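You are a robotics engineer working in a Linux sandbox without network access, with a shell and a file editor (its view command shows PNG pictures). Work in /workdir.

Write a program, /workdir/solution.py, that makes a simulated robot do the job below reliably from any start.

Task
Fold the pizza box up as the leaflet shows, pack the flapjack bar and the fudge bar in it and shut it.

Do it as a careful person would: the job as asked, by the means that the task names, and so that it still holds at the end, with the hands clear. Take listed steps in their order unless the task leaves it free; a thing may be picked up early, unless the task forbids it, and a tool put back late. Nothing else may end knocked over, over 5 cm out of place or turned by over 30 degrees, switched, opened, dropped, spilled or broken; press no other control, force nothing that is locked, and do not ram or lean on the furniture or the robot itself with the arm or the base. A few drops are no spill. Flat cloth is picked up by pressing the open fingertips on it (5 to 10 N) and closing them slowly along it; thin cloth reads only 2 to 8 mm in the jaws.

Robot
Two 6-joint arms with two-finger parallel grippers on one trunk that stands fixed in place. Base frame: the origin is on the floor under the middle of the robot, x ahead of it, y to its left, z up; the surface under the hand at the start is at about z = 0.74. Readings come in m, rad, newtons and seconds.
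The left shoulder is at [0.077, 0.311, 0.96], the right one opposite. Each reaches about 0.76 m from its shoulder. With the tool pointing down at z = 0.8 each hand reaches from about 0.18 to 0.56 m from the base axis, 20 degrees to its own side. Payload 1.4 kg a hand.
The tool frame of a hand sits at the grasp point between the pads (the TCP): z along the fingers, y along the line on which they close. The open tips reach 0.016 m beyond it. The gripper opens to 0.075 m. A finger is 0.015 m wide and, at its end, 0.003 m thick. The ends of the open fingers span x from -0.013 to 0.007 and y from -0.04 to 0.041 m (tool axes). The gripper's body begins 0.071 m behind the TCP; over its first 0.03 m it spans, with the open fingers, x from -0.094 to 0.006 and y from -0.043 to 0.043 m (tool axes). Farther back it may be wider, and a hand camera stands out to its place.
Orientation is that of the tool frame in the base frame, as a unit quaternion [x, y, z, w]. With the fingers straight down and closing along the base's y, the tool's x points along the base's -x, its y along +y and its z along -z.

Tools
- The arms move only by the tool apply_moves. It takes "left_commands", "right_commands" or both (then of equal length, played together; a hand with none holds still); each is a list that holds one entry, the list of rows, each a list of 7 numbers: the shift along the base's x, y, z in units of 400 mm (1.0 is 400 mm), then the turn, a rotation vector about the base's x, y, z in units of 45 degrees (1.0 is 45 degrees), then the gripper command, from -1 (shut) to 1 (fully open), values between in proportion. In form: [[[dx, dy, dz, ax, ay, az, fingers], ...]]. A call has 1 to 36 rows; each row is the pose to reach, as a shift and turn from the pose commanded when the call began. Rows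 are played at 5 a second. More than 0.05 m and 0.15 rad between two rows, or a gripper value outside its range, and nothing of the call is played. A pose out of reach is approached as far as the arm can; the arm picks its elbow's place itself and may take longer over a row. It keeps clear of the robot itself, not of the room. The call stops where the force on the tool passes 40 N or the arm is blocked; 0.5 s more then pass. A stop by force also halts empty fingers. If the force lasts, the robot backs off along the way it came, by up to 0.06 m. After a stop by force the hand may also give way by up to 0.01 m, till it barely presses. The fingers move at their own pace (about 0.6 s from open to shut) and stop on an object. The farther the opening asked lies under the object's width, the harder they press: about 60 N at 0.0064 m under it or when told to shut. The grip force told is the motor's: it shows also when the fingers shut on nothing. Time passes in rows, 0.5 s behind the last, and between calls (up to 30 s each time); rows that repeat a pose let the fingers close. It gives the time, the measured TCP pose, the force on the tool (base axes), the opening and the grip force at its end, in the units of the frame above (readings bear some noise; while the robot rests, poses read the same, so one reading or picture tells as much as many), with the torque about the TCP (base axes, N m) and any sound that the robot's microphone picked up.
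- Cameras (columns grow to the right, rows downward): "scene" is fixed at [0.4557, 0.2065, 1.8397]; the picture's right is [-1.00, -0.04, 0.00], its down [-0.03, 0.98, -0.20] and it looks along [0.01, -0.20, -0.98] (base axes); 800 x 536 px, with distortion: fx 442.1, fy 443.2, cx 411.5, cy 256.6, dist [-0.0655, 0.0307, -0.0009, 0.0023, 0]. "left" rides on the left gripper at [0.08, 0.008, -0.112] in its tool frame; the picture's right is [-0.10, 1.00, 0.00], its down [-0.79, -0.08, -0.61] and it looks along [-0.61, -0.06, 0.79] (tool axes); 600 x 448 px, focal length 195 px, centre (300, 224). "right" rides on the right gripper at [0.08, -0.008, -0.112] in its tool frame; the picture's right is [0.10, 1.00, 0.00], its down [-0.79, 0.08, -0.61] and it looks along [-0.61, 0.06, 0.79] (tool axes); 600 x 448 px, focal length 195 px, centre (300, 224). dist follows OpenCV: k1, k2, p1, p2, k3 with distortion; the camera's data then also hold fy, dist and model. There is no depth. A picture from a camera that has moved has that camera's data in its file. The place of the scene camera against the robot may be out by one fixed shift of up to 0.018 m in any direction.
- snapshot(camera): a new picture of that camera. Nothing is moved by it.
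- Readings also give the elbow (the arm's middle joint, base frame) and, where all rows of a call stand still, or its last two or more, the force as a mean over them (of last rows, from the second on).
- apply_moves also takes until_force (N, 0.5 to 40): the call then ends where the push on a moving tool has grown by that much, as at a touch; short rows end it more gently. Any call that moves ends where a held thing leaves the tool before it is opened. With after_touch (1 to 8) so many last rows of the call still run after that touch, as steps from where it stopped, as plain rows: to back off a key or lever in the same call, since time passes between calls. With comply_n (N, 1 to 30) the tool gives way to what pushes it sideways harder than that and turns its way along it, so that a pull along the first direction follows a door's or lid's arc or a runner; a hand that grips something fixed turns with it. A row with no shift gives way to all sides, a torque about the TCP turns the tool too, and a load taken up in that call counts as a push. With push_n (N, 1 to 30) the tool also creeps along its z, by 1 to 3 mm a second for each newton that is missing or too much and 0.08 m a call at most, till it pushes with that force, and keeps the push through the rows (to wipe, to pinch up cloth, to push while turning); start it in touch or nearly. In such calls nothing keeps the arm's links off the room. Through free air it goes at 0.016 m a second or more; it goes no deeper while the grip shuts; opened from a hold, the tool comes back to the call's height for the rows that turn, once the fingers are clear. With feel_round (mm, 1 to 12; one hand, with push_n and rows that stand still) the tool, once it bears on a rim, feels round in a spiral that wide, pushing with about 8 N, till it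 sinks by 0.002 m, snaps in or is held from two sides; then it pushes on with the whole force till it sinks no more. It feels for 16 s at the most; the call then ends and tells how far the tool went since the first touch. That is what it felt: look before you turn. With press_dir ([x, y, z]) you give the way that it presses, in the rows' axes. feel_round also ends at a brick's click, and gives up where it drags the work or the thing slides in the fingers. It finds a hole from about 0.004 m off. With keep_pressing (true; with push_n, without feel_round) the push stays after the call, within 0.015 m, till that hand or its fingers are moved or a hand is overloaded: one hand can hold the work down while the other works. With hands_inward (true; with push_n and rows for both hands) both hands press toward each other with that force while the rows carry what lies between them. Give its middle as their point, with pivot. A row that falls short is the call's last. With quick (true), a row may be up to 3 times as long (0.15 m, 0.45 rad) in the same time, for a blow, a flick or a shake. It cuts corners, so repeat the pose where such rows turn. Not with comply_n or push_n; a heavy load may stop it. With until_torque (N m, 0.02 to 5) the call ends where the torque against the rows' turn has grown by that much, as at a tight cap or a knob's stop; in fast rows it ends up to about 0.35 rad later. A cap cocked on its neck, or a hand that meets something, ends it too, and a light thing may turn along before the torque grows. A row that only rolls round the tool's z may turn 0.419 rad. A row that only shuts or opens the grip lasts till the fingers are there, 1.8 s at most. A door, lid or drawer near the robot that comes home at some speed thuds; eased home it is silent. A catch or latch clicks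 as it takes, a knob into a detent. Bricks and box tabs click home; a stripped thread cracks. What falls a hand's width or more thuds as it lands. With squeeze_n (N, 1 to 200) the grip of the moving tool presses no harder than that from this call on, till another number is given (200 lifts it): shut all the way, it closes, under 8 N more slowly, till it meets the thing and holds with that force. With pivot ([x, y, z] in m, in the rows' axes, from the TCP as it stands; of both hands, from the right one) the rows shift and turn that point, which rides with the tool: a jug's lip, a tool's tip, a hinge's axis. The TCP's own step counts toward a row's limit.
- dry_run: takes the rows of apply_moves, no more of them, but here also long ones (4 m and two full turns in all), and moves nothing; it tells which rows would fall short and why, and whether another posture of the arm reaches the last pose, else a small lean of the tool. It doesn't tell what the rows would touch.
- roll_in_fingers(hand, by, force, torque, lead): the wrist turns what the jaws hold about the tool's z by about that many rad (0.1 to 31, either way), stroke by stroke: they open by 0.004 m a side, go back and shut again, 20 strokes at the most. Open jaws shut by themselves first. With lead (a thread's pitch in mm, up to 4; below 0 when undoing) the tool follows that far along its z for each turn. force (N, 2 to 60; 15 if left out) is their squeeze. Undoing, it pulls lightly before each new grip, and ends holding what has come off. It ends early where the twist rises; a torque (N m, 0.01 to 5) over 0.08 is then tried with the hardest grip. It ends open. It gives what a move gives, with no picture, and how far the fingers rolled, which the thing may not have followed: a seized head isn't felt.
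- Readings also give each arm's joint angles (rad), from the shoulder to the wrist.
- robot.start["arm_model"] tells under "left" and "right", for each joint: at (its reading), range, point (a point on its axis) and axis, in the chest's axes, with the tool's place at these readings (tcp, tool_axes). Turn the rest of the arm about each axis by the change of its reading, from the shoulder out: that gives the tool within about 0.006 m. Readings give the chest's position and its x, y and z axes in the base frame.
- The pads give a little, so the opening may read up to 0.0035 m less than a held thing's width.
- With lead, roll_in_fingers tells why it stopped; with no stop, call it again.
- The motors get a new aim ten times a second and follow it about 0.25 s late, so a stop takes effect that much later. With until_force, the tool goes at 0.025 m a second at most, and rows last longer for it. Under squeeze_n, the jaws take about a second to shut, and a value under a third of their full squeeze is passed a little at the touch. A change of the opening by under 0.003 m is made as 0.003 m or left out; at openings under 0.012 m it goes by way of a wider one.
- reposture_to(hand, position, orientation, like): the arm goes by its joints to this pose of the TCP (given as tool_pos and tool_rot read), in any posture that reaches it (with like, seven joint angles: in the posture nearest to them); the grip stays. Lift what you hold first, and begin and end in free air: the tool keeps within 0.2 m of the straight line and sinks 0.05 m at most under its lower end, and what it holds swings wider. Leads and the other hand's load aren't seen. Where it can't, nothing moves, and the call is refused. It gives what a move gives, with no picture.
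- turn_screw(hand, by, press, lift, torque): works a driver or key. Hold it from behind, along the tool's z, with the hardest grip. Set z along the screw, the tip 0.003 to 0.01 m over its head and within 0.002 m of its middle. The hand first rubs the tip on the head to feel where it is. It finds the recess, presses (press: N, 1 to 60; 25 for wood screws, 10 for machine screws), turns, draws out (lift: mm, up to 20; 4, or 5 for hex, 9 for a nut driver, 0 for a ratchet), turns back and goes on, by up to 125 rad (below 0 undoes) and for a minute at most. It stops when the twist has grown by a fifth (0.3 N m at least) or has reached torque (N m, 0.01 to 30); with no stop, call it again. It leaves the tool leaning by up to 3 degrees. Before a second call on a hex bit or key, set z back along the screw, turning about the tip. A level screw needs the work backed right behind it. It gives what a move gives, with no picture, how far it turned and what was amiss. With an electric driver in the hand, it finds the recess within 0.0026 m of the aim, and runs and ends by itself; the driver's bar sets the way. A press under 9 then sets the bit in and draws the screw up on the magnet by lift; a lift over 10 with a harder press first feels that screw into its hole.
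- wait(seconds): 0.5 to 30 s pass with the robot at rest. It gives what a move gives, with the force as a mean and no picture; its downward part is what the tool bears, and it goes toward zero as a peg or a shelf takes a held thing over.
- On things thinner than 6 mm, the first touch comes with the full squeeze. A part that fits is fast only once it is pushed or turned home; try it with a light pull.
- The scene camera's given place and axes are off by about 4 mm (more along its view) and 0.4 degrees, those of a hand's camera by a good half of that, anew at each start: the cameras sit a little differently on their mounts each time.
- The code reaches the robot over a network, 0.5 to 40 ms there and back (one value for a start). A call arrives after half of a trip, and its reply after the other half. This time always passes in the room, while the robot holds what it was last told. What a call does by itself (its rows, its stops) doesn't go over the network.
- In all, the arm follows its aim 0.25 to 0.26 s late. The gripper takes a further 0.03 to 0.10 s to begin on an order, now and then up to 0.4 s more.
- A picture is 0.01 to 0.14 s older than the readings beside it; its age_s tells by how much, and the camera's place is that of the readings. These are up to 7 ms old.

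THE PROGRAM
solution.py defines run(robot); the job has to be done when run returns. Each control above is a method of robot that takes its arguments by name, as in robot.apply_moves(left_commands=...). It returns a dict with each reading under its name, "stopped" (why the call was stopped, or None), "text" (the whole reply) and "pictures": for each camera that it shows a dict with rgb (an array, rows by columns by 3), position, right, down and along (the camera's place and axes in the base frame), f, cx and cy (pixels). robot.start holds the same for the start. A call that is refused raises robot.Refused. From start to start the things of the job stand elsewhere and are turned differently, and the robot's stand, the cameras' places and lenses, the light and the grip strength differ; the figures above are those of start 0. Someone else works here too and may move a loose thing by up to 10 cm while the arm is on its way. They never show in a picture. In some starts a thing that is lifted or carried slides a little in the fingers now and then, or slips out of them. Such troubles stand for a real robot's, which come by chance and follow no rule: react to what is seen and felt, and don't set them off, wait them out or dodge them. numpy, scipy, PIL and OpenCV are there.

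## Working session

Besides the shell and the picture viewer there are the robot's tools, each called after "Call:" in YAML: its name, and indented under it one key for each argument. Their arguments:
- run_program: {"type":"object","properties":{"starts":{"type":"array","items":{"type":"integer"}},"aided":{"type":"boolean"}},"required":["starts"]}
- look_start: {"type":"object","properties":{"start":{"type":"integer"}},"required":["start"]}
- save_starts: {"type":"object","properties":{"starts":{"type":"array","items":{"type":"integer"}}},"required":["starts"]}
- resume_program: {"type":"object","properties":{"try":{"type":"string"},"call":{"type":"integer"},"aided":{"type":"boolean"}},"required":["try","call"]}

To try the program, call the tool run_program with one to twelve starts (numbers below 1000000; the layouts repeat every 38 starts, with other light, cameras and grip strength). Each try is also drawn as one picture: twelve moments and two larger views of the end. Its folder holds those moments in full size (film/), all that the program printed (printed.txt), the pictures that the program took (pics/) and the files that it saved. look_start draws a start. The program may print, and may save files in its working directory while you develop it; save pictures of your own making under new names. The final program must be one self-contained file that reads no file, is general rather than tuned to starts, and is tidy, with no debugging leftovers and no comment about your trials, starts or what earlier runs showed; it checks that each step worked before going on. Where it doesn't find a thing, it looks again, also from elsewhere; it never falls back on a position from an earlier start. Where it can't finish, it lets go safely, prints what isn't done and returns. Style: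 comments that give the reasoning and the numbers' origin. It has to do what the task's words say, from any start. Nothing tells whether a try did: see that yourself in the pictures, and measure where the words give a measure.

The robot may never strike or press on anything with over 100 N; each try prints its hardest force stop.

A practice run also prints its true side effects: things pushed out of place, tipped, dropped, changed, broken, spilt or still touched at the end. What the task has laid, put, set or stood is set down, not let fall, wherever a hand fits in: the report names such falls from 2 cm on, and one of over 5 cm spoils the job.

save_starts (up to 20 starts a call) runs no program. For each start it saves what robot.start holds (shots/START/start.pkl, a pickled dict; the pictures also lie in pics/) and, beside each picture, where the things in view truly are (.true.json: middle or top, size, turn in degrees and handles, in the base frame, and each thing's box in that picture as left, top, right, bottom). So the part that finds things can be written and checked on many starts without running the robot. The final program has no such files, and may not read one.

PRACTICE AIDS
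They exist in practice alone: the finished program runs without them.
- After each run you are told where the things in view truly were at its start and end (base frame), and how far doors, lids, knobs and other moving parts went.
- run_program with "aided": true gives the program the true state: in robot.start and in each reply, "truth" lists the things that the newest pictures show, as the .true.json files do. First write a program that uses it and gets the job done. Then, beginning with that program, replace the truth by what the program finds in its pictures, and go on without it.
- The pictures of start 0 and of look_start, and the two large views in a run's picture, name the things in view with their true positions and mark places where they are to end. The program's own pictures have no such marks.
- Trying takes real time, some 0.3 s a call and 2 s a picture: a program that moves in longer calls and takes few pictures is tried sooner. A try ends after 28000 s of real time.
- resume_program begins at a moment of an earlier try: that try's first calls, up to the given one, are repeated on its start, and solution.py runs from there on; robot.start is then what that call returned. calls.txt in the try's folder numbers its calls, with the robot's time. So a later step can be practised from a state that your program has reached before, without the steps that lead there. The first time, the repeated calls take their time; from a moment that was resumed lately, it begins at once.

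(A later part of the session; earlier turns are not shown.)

```bash
cd /workdir; cat src/c_see.py src/c_tour.py
```

```text
ANC=np.zeros((len(NAMES),len(HINGES)))
for _i,_n in enumerate(NAMES):
    while PANELS[_n][0]: ANC[_i,HINGES.index(_n)]=1; _n=PANELS[_n][0]
def bil(im,q):
    return cv2.remap(im,q[...,0].astype(np.float32),q[...,1].astype(np.float32),cv2.INTER_LINEAR,borderMode=cv2.BORDER_REPLICATE)
class View:
    def __init__(s,pic,hue=25.):
        s.pic=pic; p,s.R=cam_of(pic); s.p=p*1000
        im=cv2.GaussianBlur(pic['rgb'].astype(np.float32),(0,0),0.7)+4
        a=np.log(im[...,0]/im[...,1]); b=np.log(im[...,1]/im[...,2])
        s.h,s.sat,s.val=np.degrees(np.arctan2(a,b)),np.hypot(a,b),im.max(-1); s.sethue(hue)
        s.lum=np.log(im[...,:2].mean(-1)+6)
    def sethue(s,hue):
        s.hue=hue; d=s.h-hue
        s.card=(ramp(d,-34,-10)*ramp(-d,-27,-13)*ramp(s.sat,0.14,0.28)*ramp(s.val,45,80)).astype(np.float32)
        s.grey=(1-ramp(s.sat,0.12,0.2)*ramp(s.val,45,75)).astype(np.float32)
    def px(s,P): return pix(s.pic,(P-s.p)@s.R)
    def inside(s,q,m=2):
        H,W=s.card.shape; return (q[...,0]>m)&(q[...,0]<W-1-m)&(q[...,1]>m)&(q[...,1]<H-1-m)
class State:
    def __init__(s,c,R,ang=None): s.c=np.array(c,float); s.R=np.array(R); s.ang={n:0. for n in HINGES}; s.ang.update(ang or {})
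    def copy(s): return State(s.c,s.R,s.ang)
    def frames(s): return {n:(s.R@R,s.c+s.R@t) for n,(R,t) in frames(s.ang).items()}
def outline(st,vw,F=None):
    "edge samples that show in this view"
    F=F or st.frames(); idx=SAMP[:,0].astype(int)
    Rs=np.array([F[n][0] for n in NAMES])[idx]; ts=np.array([F[n][1] for n in NAMES])[idx]
    P=ts+Rs[:,:,0]*SAMP[:,1:2]+Rs[:,:,1]*SAMP[:,2:3]; Tn=Rs[:,:,0]*SAMP[:,3:4]+Rs[:,:,1]*SAMP[:,4:5]
    N=Rs[:,:,2]; O=np.cross(Tn,N); D=P-vw.p; dist=np.linalg.norm(D,axis=1)
    M=np.cross(Tn,D); M/=np.linalg.norm(M,axis=1)[:,None]+1e-9; M*=np.where((M*O).sum(1)<0,-1,1)[:,None]
    ok=(D@vw.R[:,2]>0.25*dist)&vw.inside(vw.px(P))
    P,Tn,N,O,D,dist,M,idx=(x[ok] for x in(P,Tn,N,O,D,dist,M,idx))
    H=hits(F,vw.p,D-0.6*O); H[idx,np.arange(len(idx))]=np.inf
    ok=H.min(0)>1-4/dist
    E=P+N*np.sign((N*M).sum(1))[:,None]*THICK/2
    gap=np.maximum(3.5,3*dist/vw.pic['f'])
    Hb=hits(F,vw.p,E+M*gap[:,None]-vw.p); behind=Hb.min(0); bi=Hb.argmin(0)
    Nb=np.array([F[n][0][:,2] for n in NAMES])[bi]
    sil=~np.isfinite(behind)
    ok&=sil|(abs((Nb*N).sum(1))<0.9)|((behind-1)*dist>25)
    E,Tn,M,idx,sil=(x[ok] for x in(E,Tn,M,idx,sil))
    q=vw.px(E); t=vw.px(E+Tn*0.5)-q; tl=np.linalg.norm(t,axis=1); t/=tl[:,None]+1e-9
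    n=np.c_[t[:,1],-t[:,0]]; n*=np.sign(((vw.px(E+M*0.5)-q)*n).sum(1))[:,None]
    return E,q,t,n,idx,sil,tl*2
def _ridges(step=6.):
    out=[]
    def add(panel,a,b,flat):
        a,b=np.array(a,float),np.array(b,float); L=np.linalg.norm(b-a); k=max(1,int(L/step))
        for s in (np.arange(k)+0.5)/k: out.append((NAMES.index(panel),*(a+(b-a)*s),*((b-a)/L),flat))
    for s,n in((1,'+'),(-1,'-')):
        add('base',(85.6,32*s),(85.6,62*s),('front',))
        add('base',(-85,86.6*s),(85,86.6*s),('side'+n,)); add('lid',(-305,82*s),(-155,82*s),('wing'+n,))
        add('front',(95,88.3*s),(142,88.3*s),('front','side'+n,'fear'+n)); add('back',(-95,88.3*s),(-142,88.3*s),('back','side'+n,'bear'+n))
        add('side'+n,(88.2,92*s),(88.2,134*s),('fear'+n,)); add('side'+n,(-88.2,92*s),(-88.2,134*s),('bear'+n,))
    add('base',(-91.6,-82),(-91.6,82),('back',)); add('back',(-144.6,-78),(-144.6,78),('lid',)); add('lid',(-317.6,-73),(-317.6,73),('flap',))
    return np.array([o[:5] for o in out]),np.array([[n in o[5] for n in HINGES] for o in out])
RIDGE,RFLAT=_ridges()
def creases(st,vw,F):
    ok=~(RFLAT&(abs(np.array([st.ang[n] for n in HINGES]))>8)).any(1); S=RIDGE[ok]; idx=S[:,0].astype(int)
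    Rs=np.array([F[n][0] for n in NAMES])[idx]; ts=np.array([F[n][1] for n in NAMES])[idx]
    P=ts+Rs[:,:,0]*S[:,1:2]+Rs[:,:,1]*S[:,2:3]+Rs[:,:,2]*THICK/2; Tn=Rs[:,:,0]*S[:,3:4]+Rs[:,:,1]*S[:,4:5]
    D=P-vw.p; dist=np.linalg.norm(D,axis=1)
    ok=(D@vw.R[:,2]>0.25*dist)&vw.inside(vw.px(P))&(-(D*Rs[:,:,2]).sum(1)>0.3*dist)&(dist<1.6*vw.pic['f'])
    ok[ok]=hits(F,vw.p,D[ok]).min(0)>0.999
    P,Tn,idx=P[ok],Tn[ok],idx[ok]
    q=vw.px(P); t=vw.px(P+Tn*0.5)-q; tl=np.linalg.norm(t,axis=1); t/=tl[:,None]+1e-9
    return P,q,t,np.c_[t[:,1],-t[:,0]],idx,np.zeros(len(q),bool),tl*2
def match_crease(vw,q,t,n,rng):
    s=np.arange(-rng-5,rng+6.); Q=q[:,None,None]+n[:,None,None]*s[None,:,None,None]+t[:,None,None]*np.arange(-4,5,2.)[None,None,:,None]
    Q=Q.reshape(len(q),-1,2); get=lambda im:bil(im,Q).reshape(len(q),len(s),5).mean(2)
    C,L=get(vw.card),get(vw.lum); sh=lambda A,k:A[:,5+k:A.shape[1]-5+k]
    mid=(sh(L,-1)+2*sh(L,0)+sh(L,1))/4; a,b=(sh(L,-5)+sh(L,-4))/2-mid,(sh(L,5)+sh(L,4))/2-mid
    r=(a+b)/2*np.minimum(sh(C,-5),sh(C,5)); ss=s[5:-5]
    k=np.clip(r.argmax(1),1,len(ss)-2); i=np.arange(len(q)); both=np.minimum(a,b)[i,k]
    a,b,c=r[i,k-1],r[i,k],r[i,k+1]; den=a-2*b+c
    d=ss[k]+np.clip(np.where(den<-1e-6,0.5*(a-c)/np.minimum(den,-1e-6),0),-1,1)
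    return d,(b>0.035)&(both>0.02)&(b>=a)&(b>=c)&vw.inside(q+n*d[:,None],6)
def measure(st,vw,F,rng):
    E,q,t,n,idx,sil,ppm=outline(st,vw,F)
    if len(q)<3: return None
    A=[E,q,n,idx,sil,ppm,*match(vw,q,t,n,sil,rng)]
    if rng<=12:
        E,q,t,n,idx,sil,ppm=creases(st,vw,F)
        if len(q): A=[np.concatenate(x) for x in zip(A,[E,q,n,idx,sil,ppm,*match_crease(vw,q,t,n,rng)])]
    return A
def match(vw,q,t,n,sil,rng):
    s=np.arange(-rng-3,rng+4.); Q=q[:,None,None]+n[:,None,None]*s[None,:,None,None]+t[:,None,None]*np.array([-1.5,0,1.5])[None,None,:,None]
    Q=Q.reshape(len(q),-1,2); get=lambda im:bil(im,Q).reshape(len(q),len(s),3).mean(2)
    C,L,G=get(vw.card),get(vw.lum),get(vw.grey)
    sh=lambda A,k:A[:,3+k:A.shape[1]-3+k]
    step=(sh(C,-3)+2*sh(C,-2)+3*sh(C,-1)-3*sh(C,1)-2*sh(C,2)-sh(C,3))/6
    step*=1-np.maximum(sh(G,2),sh(G,3))*0.9
    inner=np.minimum(abs(sh(L,-2)+2*sh(L,-1)-2*sh(L,1)-sh(L,2))/3/0.15,3)**0.5*np.minimum(sh(C,-3),sh(C,3))*0.6
    r=np.where(sil[:,None],step,inner); ss=s[3:-3]
    k=np.clip((r*np.exp(-0.25*(ss/rng)**2)).argmax(1),1,len(ss)-2); i=np.arange(len(q))
    a,b,c=r[i,k-1],r[i,k],r[i,k+1]; den=a-2*b+c
    d=ss[k]+np.clip(np.where(den<-1e-6,0.5*(a-c)/np.minimum(den,-1e-6),0),-1,1)
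    good=(b>np.where(sil,0.4,0.35))&vw.inside(q+n*d[:,None],4)&(b>=a)&(b>=c)
    return d,good
NB=6+len(HINGES)
def box_state(y): return State(y[:3],turn(y[3:6]),dict(zip(HINGES,np.degrees(y[6:NB]))))
def box_from(y): return State(y[:3],turn([y[3],y[4],0])@turn([0,0,y[5]]),dict(zip(HINGES,np.degrees(y[6:NB]))))
def fit(vw,y0,C,p0,R0,pivot,ranges,start=None):
    """y: box place, tilt and yaw, creases, camera shift and turn about the pivot; prior y0, C"""
    y=y0.copy() if start is None else start.copy(); L=np.linalg.cholesky(C+np.eye(len(y))*1e-12); A=np.eye(len(y)); share=count=miss=0
    for rng in ranges:
        st=box_from(y); dR=turn(y[NB+3:]); vw.R=dR@R0; vw.p=pivot+y[NB:NB+3]+dR@(p0-pivot)
        F=st.frames(); M=measure(st,vw,F,rng)
        if M is None: break
        E,q,n,idx,sil,ppm,d,good=M; seen=bil(vw.grey,(q+n*2)[None])[0]<0.5
        count=int((good&(abs(d)<1.5)).sum()); share=(good&(abs(d)<1.5)&sil).sum()/max((sil&seen).sum(),1)
        miss=int((sil&seen&~(good&(abs(d)<2))).sum())
        vw.hit=np.bincount(idx[good&(abs(d)<2)],minlength=len(NAMES)); vw.all=np.bincount(idx[seen],minlength=len(NAMES))
        if good.sum()<8: break
        E,q,n,idx,sil,d,ppm=(x[good] for x in(E,q,n,idx,sil,d,ppm))
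        ax=np.array([F[k][0]@cross([*PANELS[k][2],0],Z) for k in HINGES]); pv=np.array([F[k][1]+F[k][0]@[*PANELS[k][1],0] for k in HINGES])
        g=np.stack([((vw.px(E+e*0.2)-q)*n).sum(1)*5 for e in np.eye(3)],1)
        J=np.c_[g,np.cross(E-st.c,g),(np.cross(ax[None],E[:,None]-pv[None])*g[:,None]).sum(2)*ANC[idx],-g,-np.cross(E-pivot-y[NB:NB+3],g)]@L
        w=np.where(sil,1,0.4)*np.clip(ppm*5/6,0.1,1)/(1.5**2+(0.7*np.linalg.norm(g,axis=1))**2)*min(1,6/rng)
        x0=np.linalg.solve(L,y-y0); x=np.zeros(len(y))
        for c in (1.0,0.7,0.5,0.4):
            ww=w/(1+((d-J@x)/max(c*rng,1.2))**2)**2; A=J.T@(J*ww[:,None])+np.eye(len(y))
            x=np.linalg.solve(A,J.T@(ww*d)-x0)
        y=y+L@x
    dR=turn(y[NB+3:]); vw.R=dR@R0; vw.p=pivot+y[NB:NB+3]+dR@(p0-pivot)
    vw.count,vw.share=count,share; vw.score=count-0.5*miss-0.7*np.sum(np.linalg.solve(L,y-y0)**2)
    return y,L@np.linalg.inv(A)@L.T
# ---------------------------------------------------------------- finding things in the scene picture
CELL = 4.0
MAP_X, MAP_Y = np.arange(-100, 1000, CELL), np.arange(-800, 600, CELL)
BAR = np.array([110.0, 48.0, 17.0])
SHEET = np.array([420.0, 135.0, 265.0])


def band(vw, hue, half, sat):
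    """How surely each pixel has this hue (degrees, in View's sense) and at least this saturation."""
    return (ramp(-abs(wrap(vw.h - hue)), -half - 6, -half + 6) * ramp(vw.sat, 0.7 * sat, 1.2 * sat) * ramp(vw.val, 35, 60)).astype(np.float32)


def colours(vw):
    return {'table': band(vw, vw.hue - 58, 32, 0.16), 'floor': band(vw, vw.hue + 34, 15, 0.33) * (1 - ramp(vw.sat, 0.8, 1.0)).astype(np.float32),
            'flapjack': band(vw, 82, 14, 0.85), 'fudge': band(vw, -130, 22, 0.38),
            'white': ((1 - ramp(vw.sat, 0.13, 0.2)) * ramp(vw.val, 105, 140)).astype(np.float32)}


def lookup(vw, image, P):
    """The image's values at points of the room; 0 outside the picture."""
    flat = P.reshape(-1, P.shape[-2], 3)
    q = vw.px(flat)
    return (bil(image, q) * (vw.inside(q) & ((flat - vw.p) @ vw.R[:, 2] > 30))).reshape(P.shape[:-1]).astype(np.float32)


def from_above(vw, image, z=TABLE):
    x, y = np.meshgrid(MAP_X, MAP_Y, indexing='ij')
    return lookup(vw, image, np.stack([x, y, 0 * x + z], -1))


def stencil(polygons, yaw, half):
    out = np.zeros((2 * half + 1, 2 * half + 1), np.uint8)
    for P in polygons:
        q = (np.asarray(P) @ rot(Z, yaw)[:2, :2].T / CELL + half)[:, ::-1]
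        cv2.fillPoly(out, [np.round(q * 16).astype(np.int32)], 1, shift=4)
    return out.astype(np.float32)


def best_place(score_at, yaws):
    best = (-np.inf,)
    for yaw in yaws:
        s = score_at(yaw)
        i, j = np.unravel_index(s.argmax(), s.shape)
        best = max(best, (float(s[i, j]), MAP_X[i], MAP_Y[j], float(yaw)))
    return best


def correlate(image, kernel):
    return cv2.filter2D(image, -1, kernel, borderType=cv2.BORDER_CONSTANT)


def find_blank(vw):
    """Share of the flat blank that shows, and its place and heading: card inside the outline, none around it."""
    C = colours(vw)
    card, bare = from_above(vw, vw.card), from_above(vw, np.maximum(C['table'], C['floor']))

    def score(yaw):
        inner = stencil(POLY, yaw, 100)
        rim = cv2.dilate(inner, np.ones((9, 9), np.uint8)) - inner
        return (correlate(card - 2 * bare, inner) - correlate(card, rim)) / inner.sum()

    rough = best_place(score, np.arange(0, 360, 8))
    return best_place(score, rough[3] + np.arange(-6, 7, 1.5))


def rectangle(a, b):
    return [[(a / 2, b / 2), (-a / 2, b / 2), (-a / 2, -b / 2), (a / 2, -b / 2)]]


def find_bar(vw, name):
    """A bar shows as a frame of its own colour round a white label."""
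    C = colours(vw)
    own, white = (from_above(vw, C[k], TABLE + 13) for k in (name, 'white'))

    def score(yaw):
        label, whole, wider = (stencil(rectangle(BAR[0] + a, BAR[1] + b), yaw, 20) for a, b in ((-26, -18), (0, 0), (30, 30)))
        frame = whole - label
        return np.minimum(correlate(own, (2 * frame - label - 0.7 * (wider - whole)) / frame.sum()) / 2,
                          correlate(white, label / label.sum()) + 0.5)

    rough = best_place(score, np.arange(0, 180, 10))
    return best_place(score, rough[3] + np.arange(-8, 9, 2))


def find_edge(vw):
    """The table's near edge as (heading of its inward normal, distance from the origin): table beyond, floor before."""
    C = colours(vw)
    table, floor = from_above(vw, C['table']), from_above(vw, C['floor'])
    x, y = np.meshgrid(MAP_X, MAP_Y, indexing='ij')
    near = (np.hypot(x - 300, y) < 600)
    best = (-np.inf,)
    for az in np.arange(-90, 90, 0.5):
        n = heading(az)
        k = ((x * n[0] + y * n[1])[near] / 2 + 500).astype(int)
        a, b = (np.convolve(np.bincount(k, m[near], 1100), np.ones(20))[:1100] for m in (table, floor))
        s = np.minimum(a[20:] - a[:-20], 2 * (b[:-20] - b[20:]))
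        best = max(best, (float(s.max()), float(az), (s.argmax() + 1 - 500) * 2.0))
    return best


def find_leaflet(vw):
    """Middle of the sheet's foot and the heading in which it leans back: white within its outline, none outside."""
    C = colours(vw)
    image = cv2.GaussianBlur(C['white'] - C['table'] - 0.3 * vw.card, (0, 0), 1.0)
    a, b = np.linspace(-0.47, 0.47, 14), np.linspace(0.04, 0.96, 8)

    def outline_points(m):
        s, t = m / SHEET[0], m / 297
        return np.r_[np.c_[a, 0 * a - t], np.c_[0 * b + 0.5 + s, b], np.c_[0 * b - 0.5 - s, b]]

    def score(poses, m):
        def at(ab):
            back = np.c_[np.cos(np.radians(poses[:, 2])), np.sin(np.radians(poses[:, 2]))][:, None]
            xy = poses[:, None, :2] + back * ab[:, 1:] * SHEET[1] + back[..., ::-1] * [-1, 1] * ab[:, :1] * SHEET[0]
            return lookup(vw, image, np.dstack([xy, 0 * xy[..., 0] + TABLE + ab[:, 1] * SHEET[2]]))
        return (at(outline_points(-m)) - at(outline_points(m))).mean(1) + 0.5 * at(outline_points(-60)).mean(1)

    def grid(*ranges):
        return np.stack(np.meshgrid(*ranges), -1).reshape(-1, 3)

    poses = grid(np.arange(250, 900, 25.), np.arange(-650, 400, 25.), np.arange(-100, 60, 8.))
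    found = []
    for pose in poses[np.argsort(-score(poses, 25))[:12]]:
        for step, m in ((6, 12), (2, 5)):
            r = np.arange(-3, 4.) * step
            near = pose + grid(r, r, r / 4)
            s = score(near, m)
            pose = near[s.argmax()]
        found.append((float(s.max()), *pose))
    return max(found)
```

```bash
cd /workdir; cat src/d_est.py src/d_room.py src/e_move.py
```

```text
ARM={'left':NB,'right':NB+28}; SCENE=NB+56
HUE={}
def arm_pose(h,q,e):
    p0,R0,pts,ax=forward(h,q); qq=q+e[:6]; qq[1:5]+=e[18:22]*weight_torque(pts,ax,R0)
    p,R,_,_=forward(h,qq); Rb=turn(e[15:18])
    return Rb@(p-pts[0])+pts[0]+e[12:15]+e[22:25]-p0,turn(e[25:28])@Rb@R@R0.T
LOCAL=np.array([0.9]*3+[0.004]*3)
class Belief:
    def __init__(s,start):
        arm=np.r_[[0.004,0.008,0.008,0.05,0.04,0.04],[2]*3,[0.005]*3,[25,25,6],[0.008,0.012,0.003],[0.002,0.002,0.007,0.009],LOCAL]
        s.x=np.zeros(SCENE+6); s.x[2]=TABLE
        s.P=np.diag(np.r_[[30,30,0.2,0.001,0.001,0.1],[0.002]*len(HINGES),arm,arm,[10,10,10,0.007,0.007,0.007]]**2)
        s.hue={c:25. for c in('left','right','scene')}
        for h in HANDS:
            o=ARM[h]; s.x[o+18:o+22]=[0.002,0.001,0.013,0.02]; s.x[o+16]=-0.012; s.x[o+1]=-0.008
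            q=np.delete(start[h+'_joint angles'],2)
            s.update(lambda x:arm_pose(h,q,x[o:o+28])[0],range(o,o+28),np.zeros(3),[4,4,4])
    def jac(s,f,cols):
        y=f(s.x); H=np.zeros((len(y),len(s.x)))
        for i in cols:
            x=s.x.copy(); x[i]+=1e-4; H[:,i]=(f(x)-y)/1e-4
        return y,H
    def update(s,f,cols,value,sd):
        y,H=s.jac(f,cols); S=H@s.P@H.T+np.diag(np.square(sd)); K=s.P@H.T@np.linalg.inv(S)
        s.x=s.x+K@(value-y); s.P=s.P-K@S@K.T
    def box(s): return box_from(s.x)
    def loosen(s,place=0,yaw=0,tilt=0,**creases):
        for i,v in((0,place),(1,place),(5,np.radians(yaw)),(2,tilt*2),(3,np.radians(tilt)),(4,np.radians(tilt))): s.P[i,i]+=v*v
    def put(s,i,value,sd): s.x[i]=value; s.P[i,:]=0; s.P[:,i]=0; s.P[i,i]=sd*sd
    def expect(s,name,deg,sd): s.put(6+HINGES.index(name),np.radians(deg),np.radians(sd))
    def moved(s,h,amount):
        i=np.arange(ARM[h]+22,ARM[h]+28); k=np.exp(-amount)
        s.x[i]*=k; s.P[i,:]*=k; s.P[:,i]*=k; s.P[i,i]+=(1-k*k)*LOCAL**2
    def true(s,h,p,R,x=None):
        x=s.x if x is None else x
        dp,dR=arm_pose(h,inverse(h,p,R),x[ARM[h]:ARM[h]+28]); return p+dp,dR@R
    def joints(s,h,p,R):
        q=inverse(h,p,R)
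        for _ in range(3):
            dp,dR=arm_pose(h,q,s.x[ARM[h]:ARM[h]+28]); q=inverse(h,p-dp,dR.T@R)
        return q
    def camera(s,name,pic,tool,x):
        p,R=cam_of(pic); p=p*1000
        if name=='scene': return p+x[SCENE:SCENE+3],turn(x[SCENE+3:])@R
        tp,tR=s.true(name,*tool,x); o=ARM[name]; M=tR@turn(x[o+9:o+12])@tool[1].T
        return tp+tR@x[o+6:o+9]+M@(p-tool[0]),M@R
    def view(s,name,pic,tool):
        vw=View(pic,s.hue[name]); vw.name,vw.tool=name,tool; vw.p,vw.R=s.camera(name,pic,tool,s.x); return vw
    def see(s,vw,ranges=(20,14,9,6,4,3),least=0.45,tries=5):
        name=vw.name; p0,R0=s.camera(name,vw.pic,vw.tool,s.x); pivot=p0 if name=='scene' else s.true(name,*vw.tool)[0]
        def f(x):
            p,R=s.camera(name,vw.pic,vw.tool,x); D=R@R0.T
            return np.r_[x[:NB],p+D@(pivot-p0)-pivot,(D[2,1]-D[1,2])/2,(D[0,2]-D[2,0])/2,(D[1,0]-D[0,1])/2]
        y0,H=s.jac(f,range(SCENE,SCENE+6) if name=='scene' else range(ARM[name],ARM[name]+28)); H[:NB,:NB]=np.eye(NB)
        C=H@s.P@H.T+np.diag(np.r_[np.zeros(NB),[0.2]*3,[0.0007]*3]**2)+np.eye(NB+6)*1e-12
        y,Cp=fit(vw,y0,C,p0,R0,pivot,ranges)
        if vw.share<0.7:
            best=(vw.score,y); L=np.linalg.cholesky(C); dice=np.random.default_rng(0)
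            for _ in range(tries):
                y,_=fit(vw,y0,C,p0,R0,pivot,ranges,y0+L@dice.normal(size=len(y0)))
                if vw.score>best[0]: best=(vw.score,y)
                if vw.share>0.7: break
            y,Cp=fit(vw,y0,C,p0,R0,pivot,ranges[-2:],best[1])
        if vw.count<20 or vw.share<least: return False
        K=s.P@H.T@np.linalg.inv(C); s.x=s.x+K@(y-y0); P=s.P-K@(C-Cp)@K.T; s.P=(P+P.T)/2
        return True
    def touched(s,h,tool,point,z):
        def f(x):
            p,R=s.true(h,*tool,x); return (p+R@point)[2:]
        s.update(f,range(ARM[h],ARM[h]+28),np.array([z]),[0.7])
# ---------------------------------------------------------------- what the arms must keep clear of
def _hand_balls():
    balls=[]
    for z,x0,x1,r in((14,-4,3,2),(7,-7,2,2.7),(-1,-11,1,3.7),(-10,-18,0,5),(-20,-27,-1,6),(-31,-44,-2,7.5),(-43,-72,-4,9),(-57,-84,-6,12)):
        for x in np.linspace(x0,x1,int((x1-x0)/(1.5*r+3))+2): balls+=[(x,s*r,z,r,s) for s in(1,-1)]
    balls+=[(x,y,-74,15,0) for x in(-80,-57,-33,-10) for y in(-28,0,28)]
    balls+=[(-44,0,z,31,0) for z in(-100,-130)]+[(x,0,-124,8,0) for x in(0,18,36,54)]+[(80,0,-118,27,0)]
    return np.array(balls,float)
BALLS=_hand_balls()
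LINK_R=np.r_[[45]*4,[42]*5,[42,40,40]]
RADII=np.r_[BALLS[:,3],LINK_R]
FINGER=np.r_[BALLS[:,4],LINK_R*0]
DEPTH=np.r_[16-BALLS[:,2],LINK_R*0+300]
BIG=(RADII>=8)|(DEPTH<3)
CHEST=np.array([162.,390.,800.,858.])
def arm_balls(h,q,w):
    p,R,pts,_=forward(h,q); c=BALLS[:,:3].copy(); c[:,1]+=BALLS[:,4]*w/2
    t=np.array([0.25,0.5,0.75,1])[:,None]; s=np.array([0.2,0.4,0.6,0.8,0.9])[:,None]; e=np.array([0,0.5,1])[:,None]
    return np.vstack([p+c@R.T,pts[1]+(pts[2]-pts[1])*t,pts[2]+(pts[3]-pts[2])*s,pts[3]+(pts[4]-pts[3])*e])
def apart(a,b):
    return float((np.linalg.norm(a[BIG][:,None]-b[BIG][None],axis=2)-RADII[BIG][:,None]-RADII[BIG]).min())
def outside(*beyond):
    """Distance to a solid, from the distances beyond its faces; negative within."""
    e=np.array(beyond); return np.sqrt((np.maximum(e,0)**2).sum(0))+np.minimum(e.max(0),0)
def _edges():
    out=np.zeros((len(POLY),8,3)); out[:,:,2]=-1e3
    for i,P in enumerate(POLY):
        E=np.roll(P,-1,0)-P; n=np.c_[E[:,1],-E[:,0]]/np.linalg.norm(E,axis=1)[:,None]; out[i,:len(P)]=np.c_[n,-(n*P).sum(1)]
    return out
EDGES=_edges()
class Card:
    """The box in one state, ready for distance checks."""
    def __init__(s,state):
        F=state.frames(); s.R=np.array([F[n][0] for n in NAMES]); s.t=np.array([F[n][1] for n in NAMES])
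    def gaps(s,P):
        L=(P[None]-s.t[:,None])@s.R
        out=np.maximum((L[...,:2]@EDGES[:,:,:2].transpose(0,2,1)+EDGES[:,None,:,2]).max(2),0)
        return np.hypot(out,L[...,2])-THICK/2
class Room:
    def __init__(s,edge,leaflet,bars):
        s.edge,s.leaflet,s.bars=edge,leaflet,bars
    def on_table(s,P): return P@heading(s.edge[0])-s.edge[1]
    def off_leaflet(s,P):
        L=(P-[*s.leaflet[:2],TABLE])@rot(Z,s.leaflet[2]); n=unit([-SHEET[2],0,SHEET[1]])
        return outside(np.maximum(L@n,np.maximum(-L[...,0],L[...,0]-200)),abs(L[...,1])-SHEET[0]/2,L[...,2]-SHEET[2])
    def off_bars(s,P,but=None):
        gap=np.full(P.shape[:-1],1e3)
        for n,(x,y,yaw) in s.bars.items():
            if n!=but: L=(P-[x,y,TABLE])@rot(Z,yaw); gap=np.minimum(gap,outside(abs(L[...,0])-BAR[0]/2,abs(L[...,1])-BAR[1]/2,L[...,2]-BAR[2]-THICK))
        return gap
    @staticmethod
    def off_chest(P): return outside(P[...,0]-CHEST[0],abs(P[...,1])-CHEST[1],np.maximum(CHEST[2]-P[...,2],P[...,2]-CHEST[3]))
    def spare(s,P,card,touch=None,other=None,bar=None):
        """The least clearance (mm) beyond what errors of pose may use up. With `touch`, the fingers may meet the table and those panels."""
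        body=FINGER==0; gaps=card.gaps(P)-RADII-np.where(DEPTH>200,18,np.where(body,8,3)); table=P[:,2]-TABLE-RADII-np.where(body,10,0)
        if touch is not None:
            gaps[np.ix_([NAMES.index(n) for n in touch],~body)]=1e3; table[DEPTH<25]=1e3
        s.why={'card':gaps.min(),'table':table.min(),'chest':(s.off_chest(P)-RADII).min()-14,'leaflet':(s.off_leaflet(P)-RADII).min()-20,
               'bar':(s.off_bars(P,bar)-RADII).min()-6,'arm':1e3 if other is None else min(apart(P,other)-20,np.linalg.norm(P[-3:,None]-other[-3:],axis=2).min()-140)}
        return float(min(s.why.values()))
FRICTION=np.radians([0.27,0.8,0.5,0.4,0.47,0.45])
STIFF=np.array([80,80,80,40,10,10.])
OTHER={'left':'right','right':'left'}
class Stuck(Exception): pass
class Pt:
    """A way point: tool point `at` is at p; R tool axes; w opening; f force the tool is to put on things; grip: opening asked for"""
    def __init__(s,p,R,w,at=TIP,f=(0,0,0),grip=None):
        s.R=R; s.w=w; s.at=np.array(at,float); s.f=np.array(f,float); s.tcp=np.array(p,float)-R@s.at; s.grip=w if grip is None else grip
    def point(s,at=None): return s.tcp+s.R@(s.at if at is None else at)
    def but(s,shift=(0,0,0),w=None,f=None,grip=None):
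        return Pt(s.point()+shift,s.R,s.w if w is None else w,s.at,s.f if f is None else f,grip if grip is not None or w is not None else s.grip)
def finger(sign,w): return TIP+[0,sign*w/2,0]
def between(a,b,step,spin=6.):
    pa,pb=a.point(b.at),b.point(); d=rotvec(b.R@a.R.T)
    n=max(1,int(np.ceil(max(np.linalg.norm(pb-pa)/step,np.linalg.norm(b.tcp-a.tcp)/36,np.degrees(np.linalg.norm(d))/spin,np.linalg.norm(b.f-a.f)/6,abs(b.w-a.w)/max(step*1.5,6))-1e-6)))
    return [Pt(pa+(pb-pa)*t,turn(d*t)@a.R,a.w+(b.w-a.w)*t,b.at,a.f+(b.f-a.f)*t,a.grip+(b.grip-a.grip)*t) for t in np.arange(1,n+1)/n]
def pose_of(h,q,w): return Pt(*forward(h,q)[:2],w,np.zeros(3))
def rest_pose(h): return Pt(shoulder(h)+heading(20*SIDE[h])*215+Z*15,pointing(20*SIDE[h]),OPEN)
def ease(q):
    """Room left in the joints, in mm of the same worth as clearance: the wrist sags by some degrees, and a straight elbow is weak."""
    return 150*float(min((np.minimum(q-Q_LOW,Q_HIGH-q)-[0.05,0.05,0.3,0.1,0.15,0.1]).min(),1))
class Body:
    def __init__(s,robot):
        s.robot=robot; s.last=robot.start; s.est=Belief(robot.start); s.room=None
        s.cmd={h:s.read(h) for h in HANDS}; s.aim={h:s.here(h) for h in HANDS}
        s.lead={h:np.zeros(6) for h in HANDS}; s.bias={h:np.zeros(6) for h in HANDS}; s.fric={h:FRICTION.copy() for h in HANDS}
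        s.q={h:inverse(h,*s.read(h)) for h in HANDS}; s.lost=set(); s.holding={}; s.clicks=0
    def read(s,h): return np.array(s.last[h+'_tool_pos'])*1000,Rotation.from_quat(s.last[h+'_tool_rot']).as_matrix()
    def width(s,h): return s.last[h+'_width']*1000
    def here(s,h):
        p,R=s.est.true(h,*s.read(h)); return Pt(p,R,min(s.width(h),OPEN),np.zeros(3))
    def balls(s,h,pt=None):
        pt=pt or s.aim[h]; return arm_balls(h,inverse(h,pt.tcp,pt.R),pt.w)
    def spare(s,h,pt,card,touch=None,other=None,bar=None):
        q=inverse(h,pt.tcp,pt.R); room=ease(q)
        if room<-15: return room-max(0,np.linalg.norm(forward(h,q)[0]-pt.tcp))
        return min(room,s.room.spare(arm_balls(h,q,pt.w),card,touch,other,bar))
    def path(s,h,pts,step=30.,spin=6.):
        out=[s.aim[h]]
        for p in pts: out+=between(out[-1],p,step,spin)
        return out[1:]
    def row(s,h,pt):
        q=s.est.joints(h,pt.tcp,pt.R); s.lead[h]=np.clip(s.lead[h]+(q-s.q[h])/0.003,-1,1); s.q[h]=q
        p,R,pts,ax=forward(h,q); tau=np.cross(ax,p+R@pt.at-pts)@pt.f/1000
        p,R,_,_=forward(h,np.clip(q+s.fric[h]*s.lead[h]+s.bias[h]+tau/STIFF,Q_LOW+0.02,Q_HIGH-0.02))
        return p,R,pt
    def play(s,paths,free=False,again=0,carry_on=False,**kw):
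        rows={h:[s.row(h,p) for p in v] for h,v in paths.items()}; n=max(len(v) for v in rows.values())
        rows={h:v+v[-1:]*(n-len(v)) for h,v in rows.items()}
        i=0
        while i<n:
            out=[]; index=[]; prev={h:s.cmd[h] for h in rows}
            while i<n:
                d={h:(rows[h][i][0]-prev[h][0],rotvec(rows[h][i][1]@prev[h][1].T)) for h in rows}
                k=int(max(max(np.linalg.norm(a)/48,np.linalg.norm(b)/0.144) for a,b in d.values()))+1
                if out and (len(out)+k>36 or any(np.trace(rows[h][i][1]@s.cmd[h][1].T)<-0.7 for h in rows)): break
                for t in np.arange(1,k+1)/k: out.append({h:(prev[h][0]+d[h][0]*t,turn(d[h][1]*t)@prev[h][1],rows[h][i][2]) for h in rows})
                prev={h:rows[h][i][:2] for h in rows}; index+=[i]*k; i+=1
            args={h+'_commands':[[[*((r[h][0]-s.cmd[h][0])/400).tolist(),*(rotvec(r[h][1]@s.cmd[h][1].T)/(np.pi/4)).tolist(),float(np.clip(2*r[h][2].grip/OPEN-1,-1,1))] for r in out]] for h in rows}
            was={h:s.read(h) for h in rows}
            s.last=s.robot.apply_moves(**args,**kw); s.note()
            for h in rows:
                s.cmd[h]=out[-1][h][:2]; s.aim[h]=out[-1][h][2]; p,R=s.read(h)
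                s.est.moved(h,np.linalg.norm(p-was[h][0])/120+np.linalg.norm(rotvec(R@was[h][1].T))/0.7+0.03)
            for h in rows:
                short=re.search(h+r' hand out of reach[^:]*:([^(]*)',s.last['text'])
                if short and str(len(out)) in re.findall(r'\d+',short.group(1)): s.lost.add(h); s.cmd[h]=(s.read(h)[0]+4*Z,s.read(h)[1])
            if s.last['stopped']:
                for h in rows:
                    s.cmd[h]=s.read(h); grip=s.aim[h].grip; s.aim[h]=s.here(h); s.aim[h].grip=grip; s.q[h]=inverse(h,*s.read(h)); s.lead[h]*=0
                at=re.search(r'row (\d+)',s.last['stopped'])
                if not(again and at and ('limit' in s.last['stopped'] or carry_on and 'left the tool' in s.last['stopped'])): return False
                again-=1; i=index[min(int(at.group(1)),len(index))-1]
        if free:
            for h in rows:
                if h in s.lost or np.linalg.norm(s.read(h)[0]-forward(h,s.q[h])[0])>25: s.resync(h); continue
                e=np.clip(s.q[h]-inverse(h,*s.read(h)),-0.02,0.02); e[1:4]*=ramp(s.q[h][2],0.6,1.0)
                s.bias[h]+=0.25*e; s.fric[h]=np.clip(s.fric[h]+0.2*e*s.lead[h],0.4*FRICTION,2*FRICTION)
        return True
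    def note(s): pass
    def wait(s,seconds): s.last=s.robot.wait(seconds=seconds); s.note()
    def go(s,h,*pts,step=30.,spin=6.,**kw): return s.play({h:s.path(h,pts,step,spin)},**kw)
    def resync(s,h):
        """After a stop the robot's commanded pose is unknown; a move by the joints sets it anew."""
        p,R,_=s.row(h,s.aim[h])
        try: s.last=s.robot.reposture_to(hand=h,position=(p/1000).tolist(),orientation=Rotation.from_matrix(R).as_quat().tolist(),like=list(s.last[h+'_joint angles']))
        except s.robot.Refused: return
        s.cmd[h]=(p,R); s.lost.discard(h); s.note()
    def route(s,h,goal,start=None,other=None):
        """Poses that lead by the joints from the present pose to the goal, directly or over higher ones, and their clearance."""
        start=start or s.aim[h]; card=Card(s.est.box()); other=s.balls(OTHER[h],other); ik=lambda p:inverse(h,p.tcp,p.R)
        a,z=ik(start),ik(goal); home=ik(rest_pose(h))
        def raised(q,by): return q+np.array([0,-0.3,0.05,0.05,0,0])*by
        def tucked(q): return np.r_[q[0],home[1:5],q[5]]
        vias=[[],[raised((a+z)/2,0.5)]]+[[raised(a,k),raised(z,k)] for k in(0.35,0.8,1.4)]+[[raised(a,k),tucked(a),tucked(z),raised(z,k)] for k in(0,0.4,0.9)]+[[raised(a,k),home,raised(z,k)] for k in(0,0.4,0.9)]
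        best=(-np.inf,None); ends=[s.spare(h,p,card,None,other) for p in(start,goal)]
        for via in vias:
            qs=[a]
            for q in via+[z]:
                n=int(max(abs(q-qs[-1])/[0.07,0.07,0.09,0.12,0.12,0.135]))+1; qs+=list(np.linspace(qs[-1],q,n+1)[1:])
            k=np.arange(len(qs)); ws=start.w+(goal.w-start.w)*np.minimum(k/min(k[-1],5),1)
            need=np.minimum(14,np.minimum(ends[0]-2+3*k,ends[1]-2+3*k[::-1]))
            lack=min(min(s.room.spare(arm_balls(h,q,w),card,None,other)-m,300*joint_margin(q)) for q,w,m in zip(qs,ws,need))
            if lack>best[0]: best=(lack,[pose_of(h,q,w) for q,w in zip(qs[1:-1],ws[1:-1])]+[goal])
            if lack>=0: break
        return best
    def at_rest(s,h): return np.linalg.norm(s.aim[h].tcp-rest_pose(h).tcp)<5
    def travel(s,h,goal):
        lack,pts=s.route(h,goal)
        if lack<-14 and not s.at_rest(OTHER[h]) and not s.aim[OTHER[h]].f.any():
            s.play({OTHER[h]:s.route(OTHER[h],rest_pose(OTHER[h]))[1]}); lack,pts=s.route(h,goal)
        if lack<-14: raise Stuck('no clear way for the %s arm'%h)
        return s.play({h:pts},free=True,squeeze_n=200)
    def look(s,name):
        r=s.robot.snapshot(camera=name); s.shot=r
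        return s.est.view(name,r['pictures'][name],None if name=='scene' else s.read(name))
def search(score,*ranges,draws=150,seed=0):
    """The best arguments for score(): random draws from the ranges (lists are choices), then smaller and smaller steps from the best."""
    dice=np.random.default_rng(seed)
    def draw(near=None,size=1):
        return [(r[dice.integers(len(r))] if near is None else near[i]) if isinstance(r,list) else dice.uniform(*r) if near is None
                else float(np.clip(near[i]+dice.normal()*size*(r[1]-r[0]),*r)) for i,r in enumerate(ranges)]
    found=sorted(((score(*x),x) for x in(draw() for _ in range(draws))),key=lambda f:-f[0])[:3]
    for k in range(draws):
        i=k%3 if k<draws//2 else int(np.argmax([f[0] for f in found])); x=draw(found[i][1],0.15*(1-k/draws)+0.015); v=score(*x)
        if v>found[i][0]: found[i]=(v,x)
    return max(found,key=lambda f:f[0])
```

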